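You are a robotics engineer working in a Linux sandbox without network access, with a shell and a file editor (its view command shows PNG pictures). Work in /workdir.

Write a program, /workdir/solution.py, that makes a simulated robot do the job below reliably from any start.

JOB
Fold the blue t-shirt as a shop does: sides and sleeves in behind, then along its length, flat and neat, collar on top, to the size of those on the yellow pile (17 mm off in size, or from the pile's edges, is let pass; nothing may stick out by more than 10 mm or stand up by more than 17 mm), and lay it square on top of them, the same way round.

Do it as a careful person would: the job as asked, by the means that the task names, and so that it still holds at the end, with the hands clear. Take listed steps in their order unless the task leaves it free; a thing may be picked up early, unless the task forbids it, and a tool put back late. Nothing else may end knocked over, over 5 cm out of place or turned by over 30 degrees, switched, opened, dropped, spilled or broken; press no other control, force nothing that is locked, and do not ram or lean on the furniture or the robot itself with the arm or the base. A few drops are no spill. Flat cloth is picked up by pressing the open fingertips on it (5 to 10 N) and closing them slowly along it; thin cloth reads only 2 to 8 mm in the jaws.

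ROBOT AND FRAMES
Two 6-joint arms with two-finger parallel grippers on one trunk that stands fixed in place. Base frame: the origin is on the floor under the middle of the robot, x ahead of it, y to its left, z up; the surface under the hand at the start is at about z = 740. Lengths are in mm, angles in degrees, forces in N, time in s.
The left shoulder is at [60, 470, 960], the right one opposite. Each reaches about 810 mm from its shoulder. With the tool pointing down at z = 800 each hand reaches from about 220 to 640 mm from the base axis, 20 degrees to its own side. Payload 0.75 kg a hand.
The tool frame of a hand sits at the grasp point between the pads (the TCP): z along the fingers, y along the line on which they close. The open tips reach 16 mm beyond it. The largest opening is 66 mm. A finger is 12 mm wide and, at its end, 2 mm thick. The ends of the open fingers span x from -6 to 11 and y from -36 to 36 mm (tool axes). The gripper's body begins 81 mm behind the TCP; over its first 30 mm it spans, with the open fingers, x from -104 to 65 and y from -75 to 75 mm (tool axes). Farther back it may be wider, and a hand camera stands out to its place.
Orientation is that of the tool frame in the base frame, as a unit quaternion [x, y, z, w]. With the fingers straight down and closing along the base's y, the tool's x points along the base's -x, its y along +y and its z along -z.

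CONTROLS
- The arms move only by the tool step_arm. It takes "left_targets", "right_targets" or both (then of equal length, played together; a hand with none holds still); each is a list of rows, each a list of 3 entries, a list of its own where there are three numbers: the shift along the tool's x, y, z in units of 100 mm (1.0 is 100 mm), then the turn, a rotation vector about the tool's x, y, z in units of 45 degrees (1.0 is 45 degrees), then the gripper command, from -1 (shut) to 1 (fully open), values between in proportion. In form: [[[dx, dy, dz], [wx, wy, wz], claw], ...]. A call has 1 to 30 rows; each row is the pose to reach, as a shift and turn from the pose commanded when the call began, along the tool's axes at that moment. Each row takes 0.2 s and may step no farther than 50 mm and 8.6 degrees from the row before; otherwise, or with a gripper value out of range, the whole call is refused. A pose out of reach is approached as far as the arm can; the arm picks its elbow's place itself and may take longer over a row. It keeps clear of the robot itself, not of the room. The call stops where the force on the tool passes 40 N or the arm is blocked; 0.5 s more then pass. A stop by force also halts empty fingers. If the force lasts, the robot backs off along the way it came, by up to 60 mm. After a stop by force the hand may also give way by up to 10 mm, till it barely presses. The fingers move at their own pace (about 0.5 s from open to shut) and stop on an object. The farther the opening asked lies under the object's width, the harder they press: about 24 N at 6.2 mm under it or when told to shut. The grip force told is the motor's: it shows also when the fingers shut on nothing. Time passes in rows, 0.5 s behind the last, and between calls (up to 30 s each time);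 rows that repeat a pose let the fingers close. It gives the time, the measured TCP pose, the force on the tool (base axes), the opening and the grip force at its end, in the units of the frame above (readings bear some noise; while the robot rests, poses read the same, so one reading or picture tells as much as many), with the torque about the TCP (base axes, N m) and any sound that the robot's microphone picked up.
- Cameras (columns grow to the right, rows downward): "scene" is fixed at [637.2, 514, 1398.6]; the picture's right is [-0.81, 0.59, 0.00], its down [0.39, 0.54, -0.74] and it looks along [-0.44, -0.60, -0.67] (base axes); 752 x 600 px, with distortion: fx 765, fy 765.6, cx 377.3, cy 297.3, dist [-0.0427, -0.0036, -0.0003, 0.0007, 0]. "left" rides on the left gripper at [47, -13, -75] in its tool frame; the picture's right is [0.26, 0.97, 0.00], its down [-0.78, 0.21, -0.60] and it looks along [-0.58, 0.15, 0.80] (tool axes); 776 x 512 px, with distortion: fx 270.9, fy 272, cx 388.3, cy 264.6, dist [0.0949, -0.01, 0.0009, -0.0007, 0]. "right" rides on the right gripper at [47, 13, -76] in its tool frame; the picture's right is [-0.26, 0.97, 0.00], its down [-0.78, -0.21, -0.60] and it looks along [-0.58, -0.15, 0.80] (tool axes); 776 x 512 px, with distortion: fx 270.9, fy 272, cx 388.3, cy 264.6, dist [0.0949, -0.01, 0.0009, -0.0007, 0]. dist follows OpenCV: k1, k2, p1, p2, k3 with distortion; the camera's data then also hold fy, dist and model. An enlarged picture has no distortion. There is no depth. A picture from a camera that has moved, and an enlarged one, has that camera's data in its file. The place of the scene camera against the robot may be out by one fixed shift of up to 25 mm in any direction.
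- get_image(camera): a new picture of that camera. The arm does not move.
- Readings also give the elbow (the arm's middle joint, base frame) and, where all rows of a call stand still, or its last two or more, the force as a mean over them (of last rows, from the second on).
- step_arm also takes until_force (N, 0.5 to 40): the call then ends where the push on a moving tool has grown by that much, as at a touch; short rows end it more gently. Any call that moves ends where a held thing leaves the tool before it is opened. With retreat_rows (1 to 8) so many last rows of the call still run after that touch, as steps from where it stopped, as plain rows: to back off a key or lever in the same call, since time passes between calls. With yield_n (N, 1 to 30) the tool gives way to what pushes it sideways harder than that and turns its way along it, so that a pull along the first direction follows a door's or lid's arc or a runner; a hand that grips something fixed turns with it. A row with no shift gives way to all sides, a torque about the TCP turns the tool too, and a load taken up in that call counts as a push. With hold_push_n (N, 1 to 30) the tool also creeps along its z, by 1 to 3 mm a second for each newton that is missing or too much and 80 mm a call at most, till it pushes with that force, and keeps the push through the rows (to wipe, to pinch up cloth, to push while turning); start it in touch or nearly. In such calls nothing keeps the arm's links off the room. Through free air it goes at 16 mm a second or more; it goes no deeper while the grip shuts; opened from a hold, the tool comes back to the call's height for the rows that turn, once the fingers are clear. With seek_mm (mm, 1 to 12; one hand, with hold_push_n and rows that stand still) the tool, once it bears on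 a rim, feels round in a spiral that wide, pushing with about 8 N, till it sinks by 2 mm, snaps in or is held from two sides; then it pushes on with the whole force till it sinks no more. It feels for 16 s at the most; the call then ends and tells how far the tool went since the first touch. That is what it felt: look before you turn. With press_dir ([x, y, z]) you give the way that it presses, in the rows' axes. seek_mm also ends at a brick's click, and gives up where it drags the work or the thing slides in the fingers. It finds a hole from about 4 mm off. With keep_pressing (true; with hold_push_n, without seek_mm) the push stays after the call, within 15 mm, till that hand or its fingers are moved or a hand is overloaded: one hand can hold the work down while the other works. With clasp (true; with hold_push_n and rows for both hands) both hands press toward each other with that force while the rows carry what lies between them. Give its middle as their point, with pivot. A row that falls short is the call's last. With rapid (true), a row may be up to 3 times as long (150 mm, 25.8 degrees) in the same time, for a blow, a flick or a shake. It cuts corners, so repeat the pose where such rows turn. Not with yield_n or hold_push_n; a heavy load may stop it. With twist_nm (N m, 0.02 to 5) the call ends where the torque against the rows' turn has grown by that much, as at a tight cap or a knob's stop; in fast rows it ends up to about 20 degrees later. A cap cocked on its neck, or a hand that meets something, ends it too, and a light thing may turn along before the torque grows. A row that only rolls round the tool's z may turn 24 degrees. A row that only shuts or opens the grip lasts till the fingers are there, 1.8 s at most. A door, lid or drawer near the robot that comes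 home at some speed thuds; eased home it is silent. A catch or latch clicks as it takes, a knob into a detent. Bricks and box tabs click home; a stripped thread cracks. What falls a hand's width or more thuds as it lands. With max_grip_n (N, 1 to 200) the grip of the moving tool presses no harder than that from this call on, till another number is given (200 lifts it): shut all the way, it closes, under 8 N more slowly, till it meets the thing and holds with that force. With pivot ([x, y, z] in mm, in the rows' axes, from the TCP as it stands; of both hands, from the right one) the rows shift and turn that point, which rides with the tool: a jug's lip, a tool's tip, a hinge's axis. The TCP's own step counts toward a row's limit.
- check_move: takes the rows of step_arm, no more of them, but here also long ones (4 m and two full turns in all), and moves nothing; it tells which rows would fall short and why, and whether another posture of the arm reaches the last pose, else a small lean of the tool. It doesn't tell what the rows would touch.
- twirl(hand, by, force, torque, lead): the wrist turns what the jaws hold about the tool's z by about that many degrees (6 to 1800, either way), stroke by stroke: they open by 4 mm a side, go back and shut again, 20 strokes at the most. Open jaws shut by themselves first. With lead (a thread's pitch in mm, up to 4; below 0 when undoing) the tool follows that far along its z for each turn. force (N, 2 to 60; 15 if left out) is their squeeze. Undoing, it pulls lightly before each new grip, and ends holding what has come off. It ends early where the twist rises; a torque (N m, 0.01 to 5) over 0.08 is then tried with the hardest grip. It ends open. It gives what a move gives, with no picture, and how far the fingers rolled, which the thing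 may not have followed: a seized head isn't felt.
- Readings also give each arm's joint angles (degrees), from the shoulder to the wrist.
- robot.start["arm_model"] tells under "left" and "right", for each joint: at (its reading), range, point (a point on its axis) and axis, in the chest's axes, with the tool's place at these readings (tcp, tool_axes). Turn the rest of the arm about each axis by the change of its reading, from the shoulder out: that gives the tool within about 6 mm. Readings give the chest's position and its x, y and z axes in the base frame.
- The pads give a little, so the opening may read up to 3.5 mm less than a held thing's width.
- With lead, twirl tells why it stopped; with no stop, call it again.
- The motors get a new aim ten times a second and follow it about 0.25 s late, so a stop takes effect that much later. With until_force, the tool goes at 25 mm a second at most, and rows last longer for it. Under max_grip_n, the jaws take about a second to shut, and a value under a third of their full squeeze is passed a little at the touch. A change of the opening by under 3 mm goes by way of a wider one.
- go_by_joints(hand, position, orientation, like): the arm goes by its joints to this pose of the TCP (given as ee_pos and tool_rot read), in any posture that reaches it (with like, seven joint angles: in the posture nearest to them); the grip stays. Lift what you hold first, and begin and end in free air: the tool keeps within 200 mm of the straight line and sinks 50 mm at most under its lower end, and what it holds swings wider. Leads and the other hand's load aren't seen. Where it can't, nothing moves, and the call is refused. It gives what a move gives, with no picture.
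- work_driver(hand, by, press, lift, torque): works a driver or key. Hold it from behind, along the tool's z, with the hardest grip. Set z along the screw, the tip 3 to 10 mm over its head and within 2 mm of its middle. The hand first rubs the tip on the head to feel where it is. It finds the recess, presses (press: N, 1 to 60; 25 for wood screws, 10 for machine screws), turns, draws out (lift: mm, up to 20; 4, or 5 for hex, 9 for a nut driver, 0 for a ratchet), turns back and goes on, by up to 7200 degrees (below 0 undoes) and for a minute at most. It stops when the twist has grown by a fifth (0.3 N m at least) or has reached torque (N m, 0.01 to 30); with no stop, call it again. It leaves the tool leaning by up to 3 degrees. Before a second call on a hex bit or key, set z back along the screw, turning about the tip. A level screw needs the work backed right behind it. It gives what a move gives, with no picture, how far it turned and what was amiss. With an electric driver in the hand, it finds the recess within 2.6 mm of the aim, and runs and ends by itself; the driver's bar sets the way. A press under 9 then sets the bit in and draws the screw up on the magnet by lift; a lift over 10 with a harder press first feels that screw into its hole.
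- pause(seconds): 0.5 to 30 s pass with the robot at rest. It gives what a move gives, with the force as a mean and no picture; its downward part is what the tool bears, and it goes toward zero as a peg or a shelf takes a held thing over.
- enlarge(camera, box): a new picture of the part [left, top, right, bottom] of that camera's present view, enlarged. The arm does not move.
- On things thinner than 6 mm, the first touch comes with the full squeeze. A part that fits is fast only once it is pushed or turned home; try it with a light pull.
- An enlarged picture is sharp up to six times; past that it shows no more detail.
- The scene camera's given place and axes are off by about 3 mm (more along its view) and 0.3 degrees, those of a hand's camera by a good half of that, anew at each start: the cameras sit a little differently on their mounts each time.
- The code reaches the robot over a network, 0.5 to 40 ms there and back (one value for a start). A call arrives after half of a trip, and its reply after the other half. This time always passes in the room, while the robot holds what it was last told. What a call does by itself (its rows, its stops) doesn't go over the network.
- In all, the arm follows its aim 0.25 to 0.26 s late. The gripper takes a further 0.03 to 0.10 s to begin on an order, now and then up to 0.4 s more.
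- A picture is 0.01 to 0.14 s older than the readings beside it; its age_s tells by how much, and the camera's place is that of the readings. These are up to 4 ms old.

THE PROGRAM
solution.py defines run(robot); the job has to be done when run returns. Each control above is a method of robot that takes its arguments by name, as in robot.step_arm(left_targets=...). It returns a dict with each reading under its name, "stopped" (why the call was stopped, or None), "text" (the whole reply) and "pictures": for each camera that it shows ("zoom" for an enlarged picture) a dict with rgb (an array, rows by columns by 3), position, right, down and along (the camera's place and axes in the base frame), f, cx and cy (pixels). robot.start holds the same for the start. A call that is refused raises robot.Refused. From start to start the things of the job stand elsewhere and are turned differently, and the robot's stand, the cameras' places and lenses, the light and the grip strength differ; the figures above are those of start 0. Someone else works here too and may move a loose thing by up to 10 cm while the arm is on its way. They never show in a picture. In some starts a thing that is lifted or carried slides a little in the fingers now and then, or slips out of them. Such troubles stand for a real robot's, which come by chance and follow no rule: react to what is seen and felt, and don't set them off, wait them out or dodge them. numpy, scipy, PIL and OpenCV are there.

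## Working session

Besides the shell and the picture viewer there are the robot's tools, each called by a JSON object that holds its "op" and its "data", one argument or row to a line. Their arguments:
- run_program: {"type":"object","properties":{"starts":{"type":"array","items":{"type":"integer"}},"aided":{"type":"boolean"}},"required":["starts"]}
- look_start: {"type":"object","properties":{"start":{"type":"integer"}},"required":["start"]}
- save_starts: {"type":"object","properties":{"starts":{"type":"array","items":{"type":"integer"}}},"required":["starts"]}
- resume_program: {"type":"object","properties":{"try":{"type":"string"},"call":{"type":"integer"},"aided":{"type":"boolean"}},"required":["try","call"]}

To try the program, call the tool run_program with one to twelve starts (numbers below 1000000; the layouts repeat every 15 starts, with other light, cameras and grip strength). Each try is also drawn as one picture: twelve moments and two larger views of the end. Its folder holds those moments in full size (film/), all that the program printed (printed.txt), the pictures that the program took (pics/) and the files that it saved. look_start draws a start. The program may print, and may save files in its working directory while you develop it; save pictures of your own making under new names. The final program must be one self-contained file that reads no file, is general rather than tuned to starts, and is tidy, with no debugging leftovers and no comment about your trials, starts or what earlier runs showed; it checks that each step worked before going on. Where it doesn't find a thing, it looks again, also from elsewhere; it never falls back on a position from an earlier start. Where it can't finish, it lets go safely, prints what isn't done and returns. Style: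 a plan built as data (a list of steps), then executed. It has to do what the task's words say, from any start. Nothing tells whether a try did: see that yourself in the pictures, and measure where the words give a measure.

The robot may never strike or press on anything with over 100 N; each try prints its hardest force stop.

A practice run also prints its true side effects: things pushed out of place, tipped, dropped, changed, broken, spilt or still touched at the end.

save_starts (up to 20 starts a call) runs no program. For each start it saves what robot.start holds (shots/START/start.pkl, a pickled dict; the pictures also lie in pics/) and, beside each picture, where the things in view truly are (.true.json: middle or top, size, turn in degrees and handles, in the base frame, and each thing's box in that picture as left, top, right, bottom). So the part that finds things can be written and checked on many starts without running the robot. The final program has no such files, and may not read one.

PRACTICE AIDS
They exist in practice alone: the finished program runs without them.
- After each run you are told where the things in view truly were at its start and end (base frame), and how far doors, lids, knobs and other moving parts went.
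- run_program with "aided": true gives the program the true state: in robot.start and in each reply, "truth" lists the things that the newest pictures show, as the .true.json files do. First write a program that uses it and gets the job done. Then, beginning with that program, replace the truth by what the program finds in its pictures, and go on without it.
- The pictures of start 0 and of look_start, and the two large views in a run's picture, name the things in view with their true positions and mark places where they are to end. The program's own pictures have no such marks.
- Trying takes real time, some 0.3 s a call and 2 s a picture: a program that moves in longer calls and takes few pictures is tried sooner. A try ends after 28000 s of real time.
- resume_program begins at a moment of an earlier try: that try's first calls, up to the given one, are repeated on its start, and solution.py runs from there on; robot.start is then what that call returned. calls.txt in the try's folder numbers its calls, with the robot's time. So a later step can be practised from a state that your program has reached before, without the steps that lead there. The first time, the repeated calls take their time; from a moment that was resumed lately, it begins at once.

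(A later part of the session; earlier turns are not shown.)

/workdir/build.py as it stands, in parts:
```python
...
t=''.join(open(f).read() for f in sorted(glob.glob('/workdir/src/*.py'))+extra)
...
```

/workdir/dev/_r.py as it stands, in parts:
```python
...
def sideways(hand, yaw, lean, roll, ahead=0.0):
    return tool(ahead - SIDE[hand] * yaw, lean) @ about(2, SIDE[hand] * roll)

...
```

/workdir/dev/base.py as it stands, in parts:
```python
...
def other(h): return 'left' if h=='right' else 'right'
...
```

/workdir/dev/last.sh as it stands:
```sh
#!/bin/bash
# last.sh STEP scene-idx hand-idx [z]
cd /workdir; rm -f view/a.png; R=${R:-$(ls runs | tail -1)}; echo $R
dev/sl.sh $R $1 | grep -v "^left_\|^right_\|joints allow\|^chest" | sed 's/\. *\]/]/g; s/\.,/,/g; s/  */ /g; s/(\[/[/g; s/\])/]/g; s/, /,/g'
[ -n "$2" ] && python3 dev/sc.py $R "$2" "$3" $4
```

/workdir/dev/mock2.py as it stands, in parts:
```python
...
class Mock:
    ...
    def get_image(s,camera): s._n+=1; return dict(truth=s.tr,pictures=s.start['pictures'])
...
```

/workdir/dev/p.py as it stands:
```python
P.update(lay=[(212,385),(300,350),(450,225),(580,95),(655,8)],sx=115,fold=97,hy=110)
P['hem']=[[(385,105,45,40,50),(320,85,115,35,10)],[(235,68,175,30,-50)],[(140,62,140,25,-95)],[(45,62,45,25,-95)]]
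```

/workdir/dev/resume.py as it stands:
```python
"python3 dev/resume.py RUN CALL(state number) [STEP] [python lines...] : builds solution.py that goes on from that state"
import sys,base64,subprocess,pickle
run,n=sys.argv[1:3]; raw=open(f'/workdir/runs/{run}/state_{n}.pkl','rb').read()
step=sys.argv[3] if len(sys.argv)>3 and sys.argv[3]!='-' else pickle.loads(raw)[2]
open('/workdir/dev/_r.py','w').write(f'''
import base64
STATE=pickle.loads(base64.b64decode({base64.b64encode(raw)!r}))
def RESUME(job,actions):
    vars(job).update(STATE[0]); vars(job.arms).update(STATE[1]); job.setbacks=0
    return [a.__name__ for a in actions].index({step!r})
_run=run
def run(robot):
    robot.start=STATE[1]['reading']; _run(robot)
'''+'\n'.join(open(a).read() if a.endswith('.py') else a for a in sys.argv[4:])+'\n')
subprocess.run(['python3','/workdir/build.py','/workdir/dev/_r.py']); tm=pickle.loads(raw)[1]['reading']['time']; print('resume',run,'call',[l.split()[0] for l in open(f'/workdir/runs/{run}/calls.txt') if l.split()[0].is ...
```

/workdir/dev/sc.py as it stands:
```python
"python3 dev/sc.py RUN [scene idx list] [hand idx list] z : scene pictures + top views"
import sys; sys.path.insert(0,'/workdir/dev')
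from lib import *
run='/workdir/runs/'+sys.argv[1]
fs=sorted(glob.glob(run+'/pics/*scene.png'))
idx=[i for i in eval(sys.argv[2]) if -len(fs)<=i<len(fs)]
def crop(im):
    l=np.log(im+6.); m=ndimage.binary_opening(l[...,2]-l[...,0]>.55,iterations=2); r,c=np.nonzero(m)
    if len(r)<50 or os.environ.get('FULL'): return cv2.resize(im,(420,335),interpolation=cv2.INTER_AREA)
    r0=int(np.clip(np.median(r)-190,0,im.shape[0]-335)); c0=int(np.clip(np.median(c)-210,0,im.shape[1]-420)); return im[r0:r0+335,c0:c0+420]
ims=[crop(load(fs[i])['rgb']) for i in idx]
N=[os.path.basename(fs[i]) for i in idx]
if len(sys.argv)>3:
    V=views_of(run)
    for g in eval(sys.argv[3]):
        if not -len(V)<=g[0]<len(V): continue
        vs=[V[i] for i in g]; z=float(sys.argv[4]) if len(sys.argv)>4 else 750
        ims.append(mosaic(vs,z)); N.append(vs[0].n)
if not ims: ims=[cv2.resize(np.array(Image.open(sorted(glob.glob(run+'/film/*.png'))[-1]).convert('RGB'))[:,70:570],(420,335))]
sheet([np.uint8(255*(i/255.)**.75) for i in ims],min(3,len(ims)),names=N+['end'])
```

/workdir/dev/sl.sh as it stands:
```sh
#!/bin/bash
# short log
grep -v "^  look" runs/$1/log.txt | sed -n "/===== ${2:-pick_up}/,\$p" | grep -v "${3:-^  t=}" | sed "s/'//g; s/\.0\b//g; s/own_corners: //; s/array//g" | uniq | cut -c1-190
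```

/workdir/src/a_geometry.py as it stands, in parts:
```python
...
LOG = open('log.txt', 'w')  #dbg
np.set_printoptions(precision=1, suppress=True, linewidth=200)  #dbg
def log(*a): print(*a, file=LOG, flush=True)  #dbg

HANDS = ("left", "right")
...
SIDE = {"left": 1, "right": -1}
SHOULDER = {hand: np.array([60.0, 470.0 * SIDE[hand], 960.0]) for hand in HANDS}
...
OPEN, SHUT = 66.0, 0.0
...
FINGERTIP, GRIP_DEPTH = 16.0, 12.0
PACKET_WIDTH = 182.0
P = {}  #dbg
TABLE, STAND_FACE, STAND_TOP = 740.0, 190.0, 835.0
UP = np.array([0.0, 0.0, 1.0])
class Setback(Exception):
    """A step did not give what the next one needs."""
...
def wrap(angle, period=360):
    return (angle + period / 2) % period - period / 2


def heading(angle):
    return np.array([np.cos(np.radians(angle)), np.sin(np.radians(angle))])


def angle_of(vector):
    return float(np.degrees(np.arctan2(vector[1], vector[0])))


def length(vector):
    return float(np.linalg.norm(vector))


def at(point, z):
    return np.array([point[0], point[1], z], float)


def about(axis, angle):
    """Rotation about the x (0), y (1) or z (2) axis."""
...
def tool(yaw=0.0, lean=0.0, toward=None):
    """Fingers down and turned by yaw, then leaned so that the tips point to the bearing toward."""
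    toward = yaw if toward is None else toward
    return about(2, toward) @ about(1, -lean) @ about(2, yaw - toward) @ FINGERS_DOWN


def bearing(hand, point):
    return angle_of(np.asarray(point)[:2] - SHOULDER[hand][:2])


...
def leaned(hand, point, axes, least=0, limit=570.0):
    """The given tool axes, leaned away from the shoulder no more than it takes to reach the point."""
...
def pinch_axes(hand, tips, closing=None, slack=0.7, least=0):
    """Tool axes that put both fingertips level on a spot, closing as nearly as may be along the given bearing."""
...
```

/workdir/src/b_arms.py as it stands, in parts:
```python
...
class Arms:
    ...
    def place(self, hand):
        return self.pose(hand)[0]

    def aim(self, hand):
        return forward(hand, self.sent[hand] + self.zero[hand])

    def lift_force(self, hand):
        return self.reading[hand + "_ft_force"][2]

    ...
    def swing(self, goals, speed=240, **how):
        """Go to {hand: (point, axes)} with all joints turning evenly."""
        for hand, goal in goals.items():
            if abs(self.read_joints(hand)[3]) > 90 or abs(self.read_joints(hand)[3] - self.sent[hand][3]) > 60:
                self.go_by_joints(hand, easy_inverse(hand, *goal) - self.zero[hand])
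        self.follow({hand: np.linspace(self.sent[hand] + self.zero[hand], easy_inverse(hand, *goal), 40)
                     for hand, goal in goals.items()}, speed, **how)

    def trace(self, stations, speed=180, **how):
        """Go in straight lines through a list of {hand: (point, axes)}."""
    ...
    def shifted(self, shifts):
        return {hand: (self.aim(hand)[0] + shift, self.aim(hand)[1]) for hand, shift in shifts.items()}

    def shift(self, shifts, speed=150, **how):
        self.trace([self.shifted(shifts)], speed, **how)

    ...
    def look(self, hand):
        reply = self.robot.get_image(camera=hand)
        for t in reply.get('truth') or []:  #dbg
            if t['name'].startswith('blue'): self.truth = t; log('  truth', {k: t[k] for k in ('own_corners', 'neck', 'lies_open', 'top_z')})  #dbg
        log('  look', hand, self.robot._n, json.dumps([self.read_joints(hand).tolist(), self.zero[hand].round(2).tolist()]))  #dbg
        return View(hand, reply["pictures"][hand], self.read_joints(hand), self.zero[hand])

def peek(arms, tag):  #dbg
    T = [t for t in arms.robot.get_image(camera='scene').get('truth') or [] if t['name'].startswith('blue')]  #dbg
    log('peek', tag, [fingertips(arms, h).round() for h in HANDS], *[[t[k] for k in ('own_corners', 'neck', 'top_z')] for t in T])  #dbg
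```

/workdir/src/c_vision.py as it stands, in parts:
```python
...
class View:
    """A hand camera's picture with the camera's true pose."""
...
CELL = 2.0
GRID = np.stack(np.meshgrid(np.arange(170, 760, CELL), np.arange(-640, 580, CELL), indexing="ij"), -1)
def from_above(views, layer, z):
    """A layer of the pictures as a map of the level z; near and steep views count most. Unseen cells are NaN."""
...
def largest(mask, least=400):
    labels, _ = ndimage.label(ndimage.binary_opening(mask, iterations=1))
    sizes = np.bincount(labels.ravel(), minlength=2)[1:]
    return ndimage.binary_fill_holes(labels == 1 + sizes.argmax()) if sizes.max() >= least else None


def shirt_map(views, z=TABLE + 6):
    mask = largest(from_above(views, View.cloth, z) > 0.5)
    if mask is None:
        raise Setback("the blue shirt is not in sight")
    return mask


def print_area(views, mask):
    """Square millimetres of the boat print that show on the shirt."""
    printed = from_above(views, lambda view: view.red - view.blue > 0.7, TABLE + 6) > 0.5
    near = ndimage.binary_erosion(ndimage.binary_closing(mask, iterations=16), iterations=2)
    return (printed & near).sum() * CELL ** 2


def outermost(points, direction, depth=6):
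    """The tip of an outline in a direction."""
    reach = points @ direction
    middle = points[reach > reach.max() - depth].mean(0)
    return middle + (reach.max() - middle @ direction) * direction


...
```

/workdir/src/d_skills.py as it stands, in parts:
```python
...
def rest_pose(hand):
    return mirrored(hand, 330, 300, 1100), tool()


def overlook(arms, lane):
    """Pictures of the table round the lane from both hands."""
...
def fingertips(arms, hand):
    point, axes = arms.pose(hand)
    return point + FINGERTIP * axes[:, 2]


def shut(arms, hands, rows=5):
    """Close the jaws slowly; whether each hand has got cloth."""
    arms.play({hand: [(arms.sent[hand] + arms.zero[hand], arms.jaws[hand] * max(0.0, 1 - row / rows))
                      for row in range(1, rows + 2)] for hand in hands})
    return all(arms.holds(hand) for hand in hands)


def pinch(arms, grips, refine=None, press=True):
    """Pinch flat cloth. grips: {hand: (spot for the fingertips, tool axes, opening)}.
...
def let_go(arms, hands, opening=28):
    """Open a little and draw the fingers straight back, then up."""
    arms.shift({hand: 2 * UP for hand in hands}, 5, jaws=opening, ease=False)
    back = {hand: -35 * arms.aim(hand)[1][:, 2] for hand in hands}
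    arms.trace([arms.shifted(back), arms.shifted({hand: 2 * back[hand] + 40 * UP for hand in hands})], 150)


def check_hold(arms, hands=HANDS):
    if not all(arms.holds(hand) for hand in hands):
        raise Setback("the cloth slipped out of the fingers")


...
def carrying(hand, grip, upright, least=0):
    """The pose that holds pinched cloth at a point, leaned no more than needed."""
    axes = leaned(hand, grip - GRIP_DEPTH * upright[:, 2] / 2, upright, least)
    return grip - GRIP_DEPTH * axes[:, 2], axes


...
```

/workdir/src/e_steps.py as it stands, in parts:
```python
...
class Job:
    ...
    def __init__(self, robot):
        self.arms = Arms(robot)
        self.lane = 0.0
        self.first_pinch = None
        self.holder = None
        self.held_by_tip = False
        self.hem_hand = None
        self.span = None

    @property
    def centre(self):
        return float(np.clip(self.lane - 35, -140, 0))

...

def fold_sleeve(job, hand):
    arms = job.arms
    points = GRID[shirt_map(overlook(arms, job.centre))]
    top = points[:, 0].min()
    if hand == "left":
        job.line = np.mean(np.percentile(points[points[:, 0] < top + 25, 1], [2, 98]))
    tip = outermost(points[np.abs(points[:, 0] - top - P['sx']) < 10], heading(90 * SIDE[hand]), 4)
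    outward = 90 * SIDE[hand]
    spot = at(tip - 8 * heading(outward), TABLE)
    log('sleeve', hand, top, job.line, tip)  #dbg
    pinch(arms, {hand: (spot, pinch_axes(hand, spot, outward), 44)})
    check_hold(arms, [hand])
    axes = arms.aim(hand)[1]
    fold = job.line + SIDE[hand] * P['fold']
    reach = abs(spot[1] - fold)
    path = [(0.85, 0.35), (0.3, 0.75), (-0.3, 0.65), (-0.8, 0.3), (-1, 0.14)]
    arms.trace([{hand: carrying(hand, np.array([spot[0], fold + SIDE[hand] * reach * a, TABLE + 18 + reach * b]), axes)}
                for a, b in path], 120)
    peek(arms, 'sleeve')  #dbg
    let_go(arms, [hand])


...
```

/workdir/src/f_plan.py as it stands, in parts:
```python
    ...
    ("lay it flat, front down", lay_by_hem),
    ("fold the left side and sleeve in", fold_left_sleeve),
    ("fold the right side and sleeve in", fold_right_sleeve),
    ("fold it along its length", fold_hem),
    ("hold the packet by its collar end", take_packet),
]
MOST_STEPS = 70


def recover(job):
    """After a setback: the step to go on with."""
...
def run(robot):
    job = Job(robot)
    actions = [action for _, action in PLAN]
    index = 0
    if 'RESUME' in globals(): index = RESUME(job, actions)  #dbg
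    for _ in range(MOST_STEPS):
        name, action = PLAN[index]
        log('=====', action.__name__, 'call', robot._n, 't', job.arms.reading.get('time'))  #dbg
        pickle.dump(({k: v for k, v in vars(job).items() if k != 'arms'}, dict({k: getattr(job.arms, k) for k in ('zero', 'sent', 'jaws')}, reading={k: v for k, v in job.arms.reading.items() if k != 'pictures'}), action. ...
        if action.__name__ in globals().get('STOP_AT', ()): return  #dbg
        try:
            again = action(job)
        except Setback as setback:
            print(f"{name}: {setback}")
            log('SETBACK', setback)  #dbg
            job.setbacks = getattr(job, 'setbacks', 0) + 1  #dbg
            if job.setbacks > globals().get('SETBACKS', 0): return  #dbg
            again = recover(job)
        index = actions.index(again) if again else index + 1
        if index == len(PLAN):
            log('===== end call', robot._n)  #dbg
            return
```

View /workdir/view/a.png

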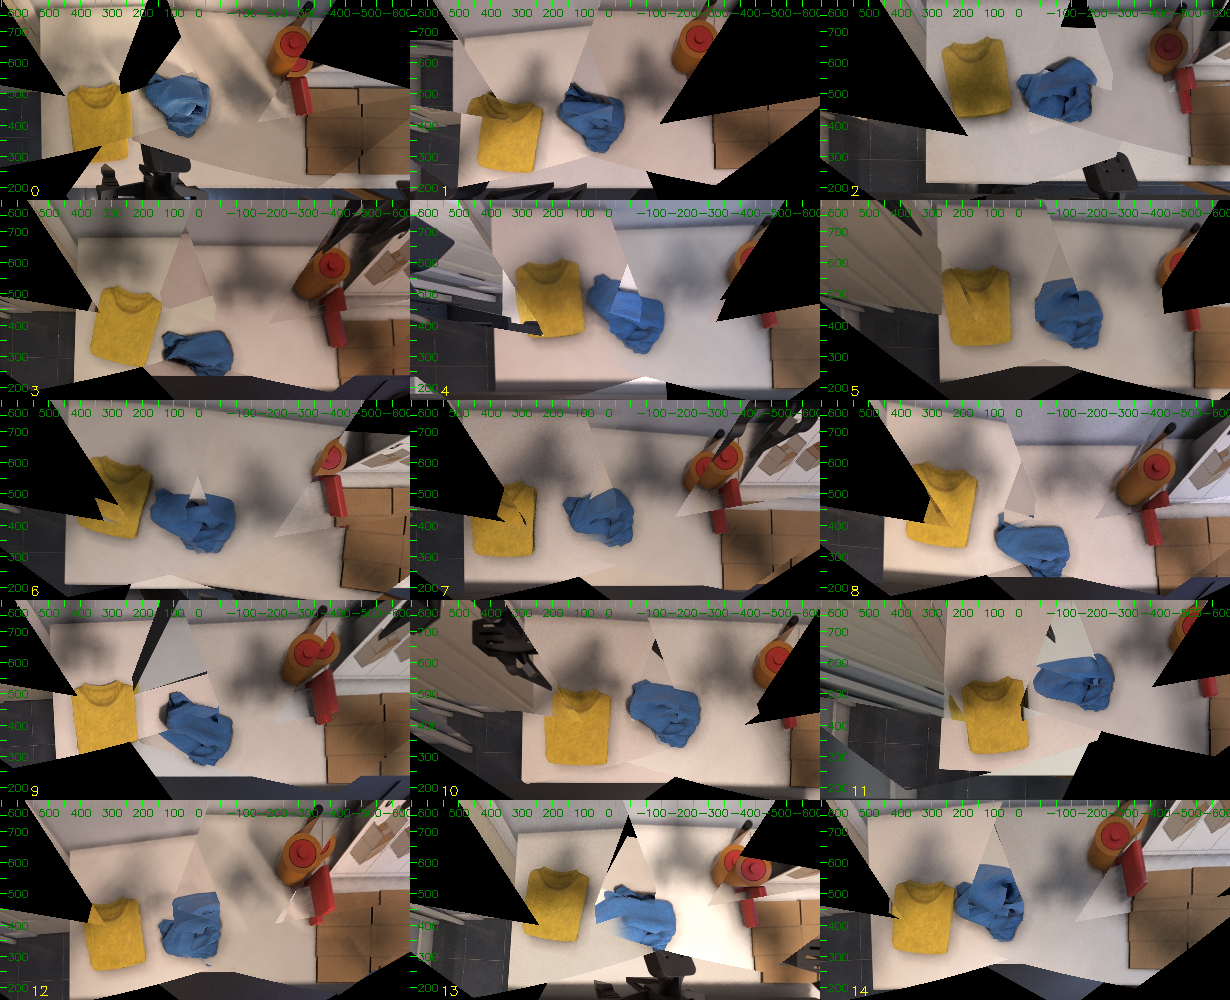

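```bash
cd /workdir; mkdir -p old; cp -r src old/src_0100; python3 - <<'E'
s=open('src/a_geometry.py').read()
s=s.replace("PACKET_WIDTH = 182.0\n","PACKET = np.array([226.0, 186.0])\nPILE_HEIGHT = 42.0\n")
s=s.replace('''def bearing(hand, point):''','''def sideways(hand, ahead, yaw, lean, roll):
    """Fingers pointing in at a strip of cloth from the hand's own side; at a roll of 90 one lies under the other."""
    return tool(ahead - SIDE[hand] * yaw, lean) @ about(2, SIDE[hand] * roll)


def bearing(hand, point):''')
open('src/a_geometry.py','w').write(s)

s=open('src/c_vision.py').read()
a=s.index("def print_area"); b=s.index("def outermost")
s=s[:a]+'''class Outline:
    """A patch on the table in its own axes: along (away from the robot) and across (to the left)."""

    def __init__(self, mask, ahead=None):
        self.points = GRID[mask]
        self.turn_to(wrap(cv2.minAreaRect(np.float32(self.points))[2], 90) if ahead is None else ahead)

    def turn_to(self, ahead):
        self.ahead, self.axes = ahead, np.array([heading(ahead), heading(ahead + 90)])
        self.local = self.points @ self.axes.T
        low, high = self.local.min(0) - CELL / 2, self.local.max(0) + CELL / 2
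        self.near, self.size, self.centre = low[0], high - low, (low + high) / 2 @ self.axes

    def point(self, along, across):
        """In the base frame; along counts from the near end."""
        return np.array([self.near + along, across]) @ self.axes

    def edges(self, first, last):
        """Rows of (along, left edge, right edge)."""
        rows = [(along, self.local[np.abs(self.local[:, 0] - self.near - along) < 2.5, 1])
                for along in np.arange(first, last + 1, 4.0)]
        rows = [(along, row.max(), row.min()) for along, row in rows if len(row)]
        if not rows:
            raise Setback("the shirt is shorter than it should be")
        return np.array(rows)

    def edge(self, hand, first, last):
        return float(np.median(self.edges(first, last)[:, 1 + HANDS.index(hand)]))

    def middle(self, first, last):
        return (self.edge("left", first, last) + self.edge("right", first, last)) / 2

    def width(self, first, last):
        return self.edge("left", first, last) - self.edge("right", first, last)

    def straighten(self, near, far):
        """Turn the axes to the line through the middles of two stretches."""
        for _ in range(2):
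            self.turn_to(self.ahead + angle_of((np.mean(far) - np.mean(near), self.middle(*far) - self.middle(*near))))
        return self.ahead


def pile_outline(views):
    mask = largest(from_above(views, View.yellow, TABLE + 0.72 * PILE_HEIGHT) > 0.5, 3000)
    if mask is None:
        raise Setback("the yellow pile is not in sight")
    return Outline(mask)


'''+s[b:]
open('src/c_vision.py','w').write(s)

s=open('src/d_skills.py').read()
s+='''

def held(tips, axes):
    return tips - FINGERTIP * axes[:, 2], axes


def fold_over(arms, hand, start, end, height):
    """Carry a pinched edge over an arc and roll it, so that it comes to lie the other way up."""
    axes, stations = arms.aim(hand)[1], []
    for part, rise, roll in ((0.07, 0.45, 0), (0.35, 1, 28), (0.65, 0.85, 56), (0.9, 0.35, 76), (1, 0.12, 80)):
        point, tilted = carrying(hand, at(start + part * (end - start), TABLE + 30 + rise * height), axes)
        stations.append({hand: (point, tilted @ about(2, SIDE[hand] * roll))})
    arms.trace(stations, 110)
    check_hold(arms, [hand])
    peek(arms, 'over')  #dbg
    let_go(arms, [hand])


def scoop(arms, edges, axes, depth, opening):
    """Take both side edges with one finger under each. A fingertip that leads on the table sticks, so it hovers."""
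    def pose(hand, inward, z):
        fingers = axes[hand]
        lower = FINGERTIP * fingers[:, 2] - np.sign(fingers[2, 1]) * (opening / 2 + 2) * fingers[:, 1]
        return at(edges[hand] + inward * heading(angle_of(fingers[:, 2])), z) - lower, fingers

    arms.swing({hand: pose(hand, -25, TABLE + 100) for hand in HANDS}, jaws=opening)
    arms.trace([{hand: pose(hand, -17, TABLE + 28) for hand in HANDS}], 120)
    arms.shift({hand: pose(hand, -14, TABLE + 8)[0] - arms.place(hand) for hand in HANDS}, 60)
    for _ in range(7):
        loose = [hand for hand in HANDS if arms.lift_force(hand) < 7]
        if not loose:
            break
        arms.shift({hand: -3 * UP for hand in loose})
    hover = {hand: arms.place(hand)[2] + 11 for hand in HANDS}
    arms.trace([{hand: (at(pose(hand, inward, 0)[0], hover[hand]), axes[hand]) for hand in HANDS}
                for inward in (-14, depth + 6)], 60)
    log('scoop', hover, {h: arms.place(h) - pose(h, 0, TABLE)[0] for h in HANDS}); peek(arms, 'scooped')  #dbg
    shut(arms, HANDS)
    log('widths', [arms.reading[h + '_width'] for h in HANDS])  #dbg
    check_hold(arms)


def view_pile(arms, near):
    """Pictures of the pile from above its near corners."""
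    views = []
    for aside in (-75, 45):
        point = np.array([np.clip(near[0] - 70, 300, 440), near[1] + aside, 1140])
        arms.swing({"left": (point, leaned("left", point, tool()))}, jaws=OPEN)
        views.append(arms.look("left"))
    return views


def push_pile(arms, centre, ahead, shift):
    """Slide the pile with the open fingertips, pushing at its foot and through its middle."""
    way = angle_of(shift)
    normal = way - wrap(way - ahead, 90)
    half = PACKET[round((normal - ahead) / 90) % 2] / 2 + 8
    touch = centre - heading(way) * half / heading(way - normal)[0]
    natural = bearing("left", touch)
    axes = tool(natural + wrap(normal - natural, 180), 18, normal)
    start, end = touch - 22 * heading(way), touch + shift + 5 * heading(way)
    arms.swing({"left": held(at(start, TABLE + 150), axes)}, jaws=OPEN)
    arms.trace([{"left": held(at(start, TABLE + 35), axes)}], 120)
    arms.shift({"left": at(start, TABLE + 15) - fingertips(arms, "left")}, 60)
    arms.shift({"left": at(end - start, 0)}, 50)
    log('pushed', fingertips(arms, 'left'), end)  #dbg
    arms.trace([arms.shifted({"left": at(-20 * heading(way), 10)}), arms.shifted({"left": at(-30 * heading(way), 140)})], 120)
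'''
open('src/d_skills.py','w').write(s)

s=open('src/e_steps.py').read()
s=s[:s.index("def fold_sleeve(job, hand)")]+'''def survey(job, z=TABLE + 6):
    return Outline(shirt_map(overlook(job.arms, job.centre), z), job.ahead)


def fold_sleeve(job, hand):
    arms, side, shirt = job.arms, SIDE[hand], survey(job)
    if hand == "left":
        job.ahead = shirt.straighten((24, 48), (260, 380))
        line = shirt.middle(260, 380)
    else:
        line = shirt.edge("left", 60, 160) - PACKET[1] / 2
    grip = shirt.edge(hand, 142, 158) - 8 * side
    spot = at(shirt.point(150, grip), TABLE)
    log('sleeve', hand, shirt.near, shirt.ahead, line, grip)  #dbg
    pinch(arms, {hand: (spot, pinch_axes(hand, spot, job.ahead + 90, least=40), 44)})
    check_hold(arms, [hand])
    fold_over(arms, hand, spot[:2], shirt.point(150 + P['dx'], 2 * (line + side * P['fold'][hand]) - grip), 58)


def fold_corner(job, hand):
    arms, side, shirt = job.arms, SIDE[hand], survey(job)
    job.ahead = shirt.straighten((40, 80), (160, 200))
    points = shirt.points[shirt.local[:, 0] > shirt.near + shirt.size[0] - 90]
    tip = outermost(points, heading(job.ahead + 65 * side))
    outward = angle_of(tip - points[np.linalg.norm(points - tip, axis=1) < 50].mean(0))
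    spot = at(tip - 10 * heading(outward), TABLE)
    log('corner', hand, shirt.ahead, shirt.middle(60, 200), spot, outward, 'widths', [shirt.width(a, a + 20) for a in range(30, 380, 50)])  #dbg
    pinch(arms, {hand: (spot, pinch_axes(hand, spot, outward), 44)})
    check_hold(arms, [hand])
    fold_over(arms, hand, spot[:2], shirt.point(395, shirt.middle(60, 200) + side * P['end'][hand]), 40)


def fold_left_sleeve(job):
    return fold_sleeve(job, "left")


def fold_right_sleeve(job):
    return fold_sleeve(job, "right")


def fold_left_corner(job):
    return fold_corner(job, "left")


def fold_right_corner(job):
    return fold_corner(job, "right")


def fold_length(job):
    """Lift the shoulders, which draws the hem clear of the wall, and turn them over onto the hem."""
    arms, strip = job.arms, survey(job, TABLE + 8)
    job.ahead = strip.straighten((40, 80), (240, 340))
    peek(arms, 'strip')  #dbg
    grip = P['s1']
    line, half = strip.middle(grip - 4, grip + 8), strip.width(grip - 4, grip + 8) / 2
    log('strip', strip.near, strip.size, strip.ahead, 'widths', [strip.width(a, a + 20) for a in range(30, 390, 50)], 'middles', [strip.middle(a, a + 20) for a in range(30, 390, 50)])  #dbg
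    scoop(arms, {hand: strip.point(grip, line + SIDE[hand] * half) for hand in HANDS},
          {hand: sideways(hand, job.ahead, 80, 55, 58) for hand in HANDS}, 10, 50)

    def station(along, height, lean, roll):
        return {hand: held(at(strip.point(along, line + SIDE[hand] * (half - P['in1'])), TABLE + height),
                           sideways(hand, job.ahead, 80 - along / 40, lean, roll)) for hand in HANDS}

    end = P['land']
    arms.trace([station(grip, 60, 55, 50), station(grip, 170, 65, 20)], 100)
    peek(arms, 'lifted')  #dbg
    arms.trace([station(end - 165, 175, 70, -10), station(end - 80, 130, 62, -35), station(end - 12, 85, 55, -50),
                station(end, 58, 55, -70)], 100)
    check_hold(arms)
    peek(arms, 'laid')  #dbg
    let_go(arms, HANDS, 36)


def find_pile(job):
    job.pile = pile_outline(view_pile(job.arms, job.pile.centre))
    log('pile', job.pile.centre, job.pile.ahead, job.pile.size); peek(job.arms, 'pile')  #dbg
    return job.pile


def move_pile(job, shift):
    before = job.pile.centre
    push_pile(job.arms, before, job.pile.ahead, shift)
    job.pile_shift = job.pile_shift + find_pile(job).centre - before


def draw_pile_near(job):
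    """Slide the pile to where the right hand, too, can lay the packet on it."""
    for _ in range(2):
        pile = find_pile(job) if not _ else job.pile
        reach = pile.centre + np.array([65, -65]) @ pile.axes - SHOULDER["right"][:2]
        if length(reach) < 765:
            return
        move_pile(job, (750 - length(reach)) * heading(np.clip(angle_of(reach), pile.ahead + 62, pile.ahead + 90)))


def lay_on_pile(job):
    arms, pile = job.arms, job.pile
    packet = Outline(shirt_map(overlook(arms, job.centre), TABLE + 22))
    grip = packet.size[0] - P['s2']
    line, half = packet.middle(grip - 6, grip + 6), packet.width(grip - 6, grip + 6) / 2
    log('packet', packet.centre, packet.ahead, packet.size, 'widths', [packet.width(a, a + 10) for a in range(20, 200, 40)], 'middles', [packet.middle(a, a + 10) for a in range(20, 200, 40)]); peek(arms, 'packet')  #dbg
    if P.get('stop'): return  #dbg
    scoop(arms, {hand: packet.point(grip, line + SIDE[hand] * half) for hand in HANDS},
          {hand: sideways(hand, packet.ahead, 76, 56, -80) for hand in HANDS}, P['d2'], OPEN)
    spread = half - P['in2']

    def station(middle, ahead, z, roll, leans):
        return {hand: held(at(middle + SIDE[hand] * spread * heading(ahead + 90), z), sideways(hand, ahead, 72, lean, roll))
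                for hand, lean in zip(HANDS, leans)}

    arms.trace([station(packet.point(grip - back, line), packet.ahead, TABLE + height, roll, leans)
                for back, height, roll, leans in ((5, 65, -75, (56, 56)), (45, 140, -60, (52, 68)), (120, 240, -45, (50, 76)))], 100)
    goal = pile.centre + (packet.size[0] / 2 - P['s2']) * pile.axes[0]

    def over(back, height, roll):
        return station(goal - back * pile.axes[0], pile.ahead, TABLE + PILE_HEIGHT + height, roll, (45, 58 + height / 10))

    arms.trace([over(160, 210, -45)], 120)
    check_hold(arms)
    peek(arms, 'over')  #dbg
    arms.trace([over(148, 160, -45), over(80, 110, -55), over(12, 75, -60)], 80)
    last = over(0, 36, -82)
    arms.trace([{hand: (point + arms.aim(hand)[0] - arms.place(hand), axes) for hand, (point, axes) in last.items()}], 50)
    log('miss', {h: arms.place(h) - last[h][0] for h in HANDS}); peek(arms, 'laid')  #dbg
    let_go(arms, HANDS, 50)
    arms.swing({"right": rest_pose("right")})
    done = Outline(shirt_map(view_pile(arms, pile.centre), TABLE + PILE_HEIGHT + 18), pile.ahead)  #dbg
    log('done', done.centre - pile.centre, done.size); peek(arms, 'done')  #dbg


def put_pile_back(job):
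    if length(job.pile_shift) > 12:
        push_pile(job.arms, job.pile.centre, job.pile.ahead, -job.pile_shift)
        view_pile(job.arms, job.pile.centre - job.pile_shift); peek(job.arms, 'back')  #dbg
'''
s=s.replace("        self.span = None\n","        self.span = None\n        self.ahead = 0.0\n        self.pile = None\n        self.pile_shift = np.zeros(2)\n")
open('src/e_steps.py','w').write(s)
s=open('src/f_plan.py').read()
a=s.index('    ("fold the left side'); b=s.index("]\nMOST")
s=s[:a]+'''    ("fold the left side and sleeve in", fold_left_sleeve),
    ("fold the right side and sleeve in", fold_right_sleeve),
    ("fold the left hem corner in", fold_left_corner),
    ("fold the right hem corner in", fold_right_corner),
    ("fold it along its length", fold_length),
    ("bring the pile within reach of both hands", draw_pile_near),
    ("lay the packet on the pile", lay_on_pile),
    ("slide the pile back to its place", put_pile_back),
'''+s[b:]
s=s.replace("pickle.dump(({k: v for k, v in vars(job).items() if k != 'arms'}","pickle.dump(({k: (vars(v) if k == 'pile' and v else v) for k, v in vars(job).items() if k != 'arms'}")
open('src/f_plan.py','w').write(s)
s=open('dev/resume.py').read()
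s=s.replace("job.setbacks=0\n","job.setbacks=0\n    d=job.pile or dict(centre=np.array([400,335.])); job.pile=Outline.__new__(Outline); vars(job.pile).update(d)\n")
open('dev/resume.py','w').write(s)
s=open('src/b_arms.py').read()
s=s[:s.index("def peek")]+'''def peek(arms, tag):  #dbg
    R = arms.robot.get_image(camera='scene').get('truth') or []  #dbg
    log('peek', tag, [fingertips(arms, h).round() for h in HANDS], *[[t[k] for k in ('own_corners', 'neck', 'top_z')] for t in R if t['name'].startswith('blue')], [(t['centre'][:2], t['yaw']) for t in R if 'yellow' in t['name'] and t['centre'][2] > 760])  #dbg
'''
open('src/b_arms.py','w').write(s)
open('dev/p.py','w').write('''P.update(lay=[(212,385),(300,350),(450,225),(580,95),(655,8)])
P.update(dx=-15, fold=dict(left=98,right=100), end=dict(left=30,right=16), s1=36, in1=7, land=358, s2=50, d2=14, in2=22)
''')
E
python3 dev/resume.py 040_start7 6 - dev/p.py
```

```text
resume 040_start7 call ['108'] fold_left_sleeve
```

{"op": "resume_program", "data": {
  "try": "040_start7",
  "call": 108,
  "aided": true
}}

```text
start 7: the program ran to its end; ended at 433 s after 153 calls; force stops 0; side effects: none; picture: runs/061_start7/film.png
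truly, at the start (base frame, mm): blue t-shirt middle [423.0, 50.0, 768.0], its own corners (two of the hem, then the upper outer ends) [[493.0, 16.0, 742.0], [396.0, 16.0, 741.0], [459.0, 129.0, 741.0], [460.0, 83.0, 777.0]], the middle of its top edge [447.0, 87.0, 769.0], 22% lying open; folded yellow t-shirt middle [399.0, 338.0, 771.0], turned -90.0 degrees; folded yellow t-shirt middle [409.0, 341.0, 750.0], turned -93.0 degrees; red tape gun middle [539.0, -306.0, 769.0], turned 10.0 degrees
truly, at the end (base frame, mm): blue t-shirt middle [367.0, 365.0, 790.0], its own corners (two of the hem, then the upper outer ends) [[373.0, 241.0, 781.0], [447.0, 412.0, 791.0], [367.0, 455.0, 741.0], [376.0, 235.0, 769.0]], the middle of its top edge [507.0, 362.0, 784.0], 35% lying open; folded yellow t-shirt middle [399.0, 336.0, 771.0], turned -88.0 degrees; brown carton left wall middle [345.0, -455.0, 749.0], turned to 2.0 degrees (shut 90.0, open 0.0); brown carton left bottom flap middle [255.0, -455.0, 749.0], turned to 0.0 degrees (shut 90.0, open 0.0); brown carton left top flap middle [435.0, -455.0, 749.0], turned to 0.0 degrees (shut 90.0, open 0.0); red tape gun middle [537.0, -316.0, 769.0], turned 12.0 degrees; brown carton middle [345.0, -490.0, 742.0], turned -90.0 degrees; brown carton front bottom flap middle [251.0, -490.0, 742.0], turned to 0.0 degrees (shut 90.0, open 0.0); brown carton front top flap middle [439.0, -490.0, 742.0], turned to 0.0 degrees (shut 90.0, open 0.0)
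truly, parts that move: brown carton left top flap turns from 90 (shut) to 0 (open) degrees: 0 at the start, 0 to 0 on the way, 0 at the end; brown carton front top flap turns from 90 (shut) to 0 (open) degrees: 0 at the start, 0 to 0 on the way, 0 at the end; brown carton left wall turns from 90 (shut) to 0 (open) degrees: 2 at the start, 2 to 2 on the way, 2 at the end; light switch rocker turns from -7 (shut) to 7 (open) degrees: 7 at the start, 7 to 7 on the way, 7 at the end; brown carton left bottom flap turns from 90 (shut) to 0 (open) degrees: 0 at the start, 0 to 0 on the way, 0 at the end; brown carton front bottom flap turns from 90 (shut) to 0 (open) degrees: 0 at the start, 0 to 0 on the way, 0 at the end; door lever turns from 0 (shut) to 40 (open) degrees: -0 at the start, -0 to -0 on the way, -0 at the end
```

```bash
cd /workdir; dev/last.sh fold_left_sleeve "[4,9]" "[[8,9,10,11],[16,17,18,19],[24,25,26,27]]" 755 | grep -v truth; cp view/a.png view/b.png;  R=$(ls runs | tail -1); python3 dev/sc.py $R "[-4,-3,-2]" "[[-4,-3],[-2,-1]]" 800
```

```text
061_start7
===== fold_left_sleeve call 1 t 201.9
sleeve left 226.51225477843062 -2.8660514716340786 4.329411678018005 187.38031312371615
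pinch miss {left: [ 2.4,-0.9,5.9]}
peek over [[366,8,765],[ 293,-201,1157]] [[[659,-173,742],[607,128,752],[359,65,755],[342,-195,741]],[247,4,742],797] [[399,338],-90)]
===== fold_right_sleeve call 16 t 223.1
sleeve right 230.00723964960895 -2.8660514716340786 4.5003468143261784 -187.5318917780046
pinch miss {right: [0.8,0.6,9.5]}
peek over [[ 294,135,1152],[368,-32,764]] [[[608,-162,744],[607,127,752],[354,55,752],[347,-78,767]],[246,-13,742],793] [[399,338],-90)]
===== fold_left_corner call 31 t 243.6
corner left -1.3724664445648356 -14.918525407017022 [600.1 111.7 740] 60.878043356878045 widths [196.0635294295471,188.13767981025086,174.92584340341102,166.14399127446632,185.09063692
pinch miss {left: [-2.3,-0.4,3.3]}
peek over [[630,2,772],[ 294,-201,1154]] [[[611,-170,742],[626,3,780],[371,62,755],[336,-49,765]],[253,-4,742],795] [[399,338],-90)]
===== fold_right_corner call 47 t 266
corner right -0.9393130645170203 -13.046652981556214 [ 616.2 -160.2 740] -73.48902994422487 widths [188.05670335257156,187.0732311042401,180.13974525193652,179.99220490998687,177.9432
pinch miss {right: [ 0.1,-0.7,7]}
peek over [[ 295,135,1153],[633,-46,759]] [[[636,-40,754],[611,24,777],[370,63,753],[341,-51,765]],[253,-5,742],793] [[399,338],-90)]
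===== fold_length call 62 t 288.4
peek strip [[ 296,137,1149],[ 294,-201,1157]] [[[609,-26,767],[611,20,777],[370,63,753],[340,-51,765]],[253,-4,742],793] []
strip 237.48956947245048 [421.5 192.3] -1.743249184415859 widths [187.15681899851762,189.12547261865893,183.4324569661871,185.15774463438316,184.1277867083228,178.10014287192624,161.13
scoop {left: np.float64(781.013872928527),right: np.float64(784.7697724773578)} {left: [ 0. ,-9.8,7.8],right: [-0.8,8.5,11.2]}
peek scooped [[292,56,766],[286,-93,770]] [[[609,-26,767],[611,20,777],[370,63,753],[341,-50,765]],[253,-5,742],793] [[399,338],-90)]
widths [3.6,2.7]
peek lifted [[273,70,897],[ 269,-106,901]] [[[540,-12,760],[540,23,776],[329,58,831],[321,-39,833]],[234,-2,879],912] [[399,338],-90)]
peek laid [[588,58,784],[ 583,-114,786]] [[[545,-14,759],[558,31,765],[458,94,759],[462,-124,741]],[607,-12,744],791] [[399,338],-90)]
===== draw_pile_near call 84 t 324
pile [396. 333] 0 [218. 180]
peek pile [[ 330,376,1119],[ 568,-169,859]] [[[544,-13,759],[557,33,766],[457,94,755],[462,-124,741]],[605,-11,742],785] [[399,338],-90)]
pushed [405.8 355.4 747.7] [405.1 350.2]
pile [388. 256] 0 [218. 182]
peek pile [[ 328,375,1116],[ 568,-169,861]] [[[544,-13,759],[557,33,766],[457,94,755],[462,-124,741]],[605,-11,742],785] [[392,260],-91)]
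pushed [427.5 340.2 745.2] [430.4 335.8]
pile [387. 240] 0 [216. 182]
peek pile [[ 319,298,1116],[ 567,-170,861]] [[[544,-13,759],[557,33,766],[457,94,755],[462,-124,741]],[605,-11,742],785] [[391,245],-90)]
===== lay_on_pile call 110 t 363.9
packet [494.6 -25.4] -4.332305908203125 [215.6 228.4] widths [188.36931901713865,214.5971930714593,214.8993569602473,196.79970643971532,192.660053700624] middles [17.31396470811847,17.1
peek packet [[ 298,135,1151],[ 297,-198,1156]] [[[544,-13,759],[557,33,766],[457,94,755],[462,-124,741]],[605,-11,742],785] [[391,245],-90)]
scoop {left: np.float64(786.4888481971433),right: np.float64(790.0346092416248)} {left: [ 7.3,-6.8,-1.9],right: [8.4,6.2,2.6]}
peek scooped [[564,41,766],[554,-96,771]] [[[544,-13,759],[557,33,766],[457,94,755],[462,-125,741]],[605,-10,742],785] [[391,245],-90)]
widths [4.2,4.9]
peek over [[283,307,991],[275,167,979]] [[[351,139,780],[280,303,983],[251,378,928],[269,128,903]],[320,253,978],1029] [[391,245],-90)]
miss {left: [ 0.1,-2.4,0.1],right: [-3.8,2.1,-1.9]}
peek laid [[444,311,818],[440,169,816]] [[[365,147,778],[441,304,813],[365,372,792],[371,137,772]],[489,257,807],853] [[391,245],-90)]
done [-13. 7] [246. 232]
peek done [[ 319,283,1118],[ 334,-298,1078]] [[[367,147,776],[442,293,789],[367,366,774],[369,142,764]],[495,253,784],826] [[391,245],-90)]
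===== put_pile_back call 144 t 415.9
pushed [379.2 233.2 748.3] [386.7 237]
peek back [[ 329,375,1121],[ 333,-299,1078]] [[[373,241,781],[447,412,791],[367,455,741],[376,235,769]],[507,362,784],821] [[399,336],-88)]
===== end call 154
```

View /workdir/view/b.png

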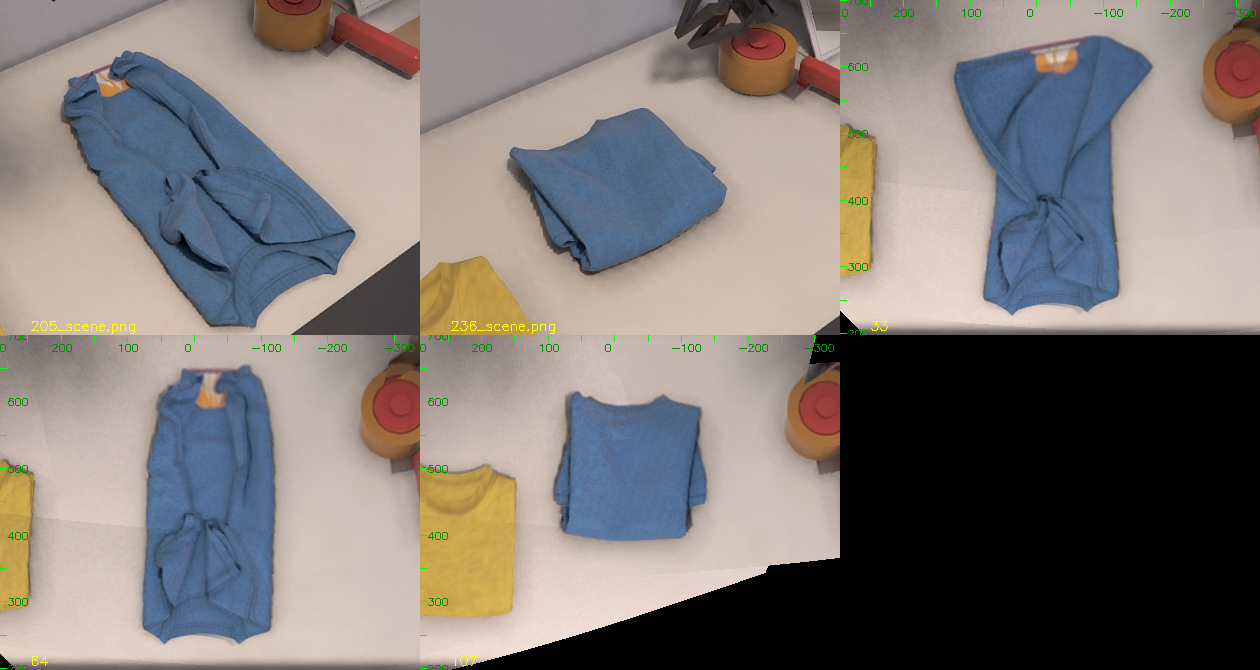

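View /workdir/view/a.png

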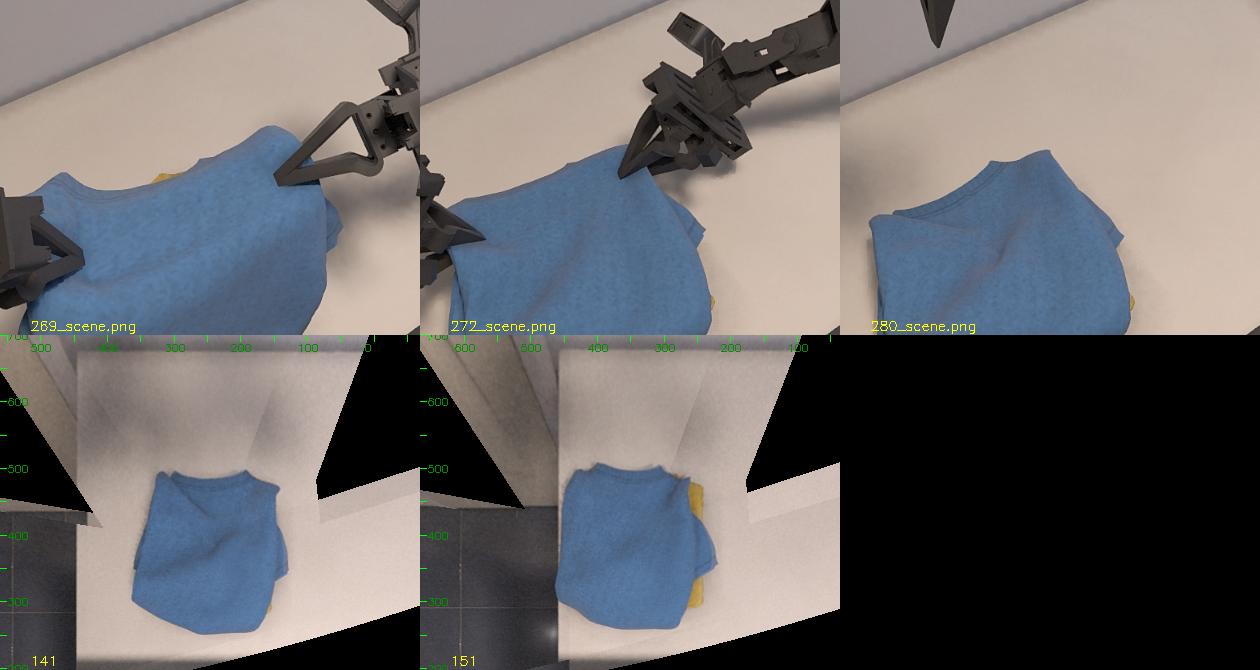

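```bash
cd /workdir; python3 - <<'E'
s=open('src/e_steps.py').read()
a=s.index("    arms.trace([station(grip, 60, 55, 50)"); b=s.index("    check_hold(arms)\n    peek(arms, 'laid')")
s=s[:a]+'''    arms.trace([station(grip, 65, 55, 58), station(grip - 5, 105, 58, 50), station(grip - 28, 122, 60, 40)], 100)
    peek(arms, 'lifted')  #dbg
    arms.trace([station(grip + 10, 125, 60, 15), station(grip + 100, 110, 60, -30), station(grip + 180, 100, 58, -55)], 100)
    peek(arms, 'mid')  #dbg
    arms.trace([station(end - 12, 88, 55, -60), station(end, 58, 55, -70)], 100)
'''+s[b:]
s=s.replace("np.array([65, -65]) @ pile.axes","np.array([PACKET[0] / 2 - P['s2'], -65]) @ pile.axes").replace("if length(reach) < 765:","if length(reach) < 772:")
s=s.replace("move_pile(job, (750 - length(reach)) * heading(np.clip(angle_of(reach), pile.ahead + 62, pile.ahead + 90)))","move_pile(job, (760 - length(reach)) / (reach @ pile.axes[1] / length(reach)) * pile.axes[1])")
s=s.replace("{hand: sideways(hand, packet.ahead, 76, 56, -80) for hand in HANDS}","{hand: sideways(hand, packet.ahead, 78, 52, -80) for hand in HANDS}")
s=s.replace("((5, 65, -75, (56, 56)), (45, 140, -60, (52, 68)), (120, 240, -45, (50, 76)))","((5, 65, -75, (52, 54)), (40, 130, -62, (52, 68)), (100, 205, -50, (50, 76)))")
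s=s.replace("over(160, 210, -45)","over(122, 175, -50)").replace("[over(148, 160, -45), over(80, 110, -55), over(12, 75, -60)]","[over(112, 128, -48), over(60, 98, -48), over(8, 72, -50)]")
open('src/e_steps.py','w').write(s)
s=open('src/d_skills.py').read()
s=s.replace("180), 18, normal)","180), 30, normal)")
open('src/d_skills.py','w').write(s)
s=open('src/b_arms.py').read()
s=s.replace("def peek(arms, tag):  #dbg","def peek(arms, tag):  #dbg")
open('src/b_arms.py','w').write(s)
s=open('src/a_geometry.py').read()
s=s.replace("def log(*a): print(*a, file=LOG, flush=True)  #dbg","def log(*a): print(__import__('re').sub(r'(\\.\\d)\\d+', r'\\1', ' '.join(map(str, a)).replace('np.float64', '')) if a[0] != '  look' else ' '.join(map(str, a)), file=LOG, flush=True)  #dbg")
open('src/a_geometry.py','w').write(s)
E
sed -i 's/s2=50/s2=85/' dev/p.py; python3 dev/resume.py 061_start7 62 - dev/p.py
```

```text
resume 061_start7 call ['169'] fold_length
```

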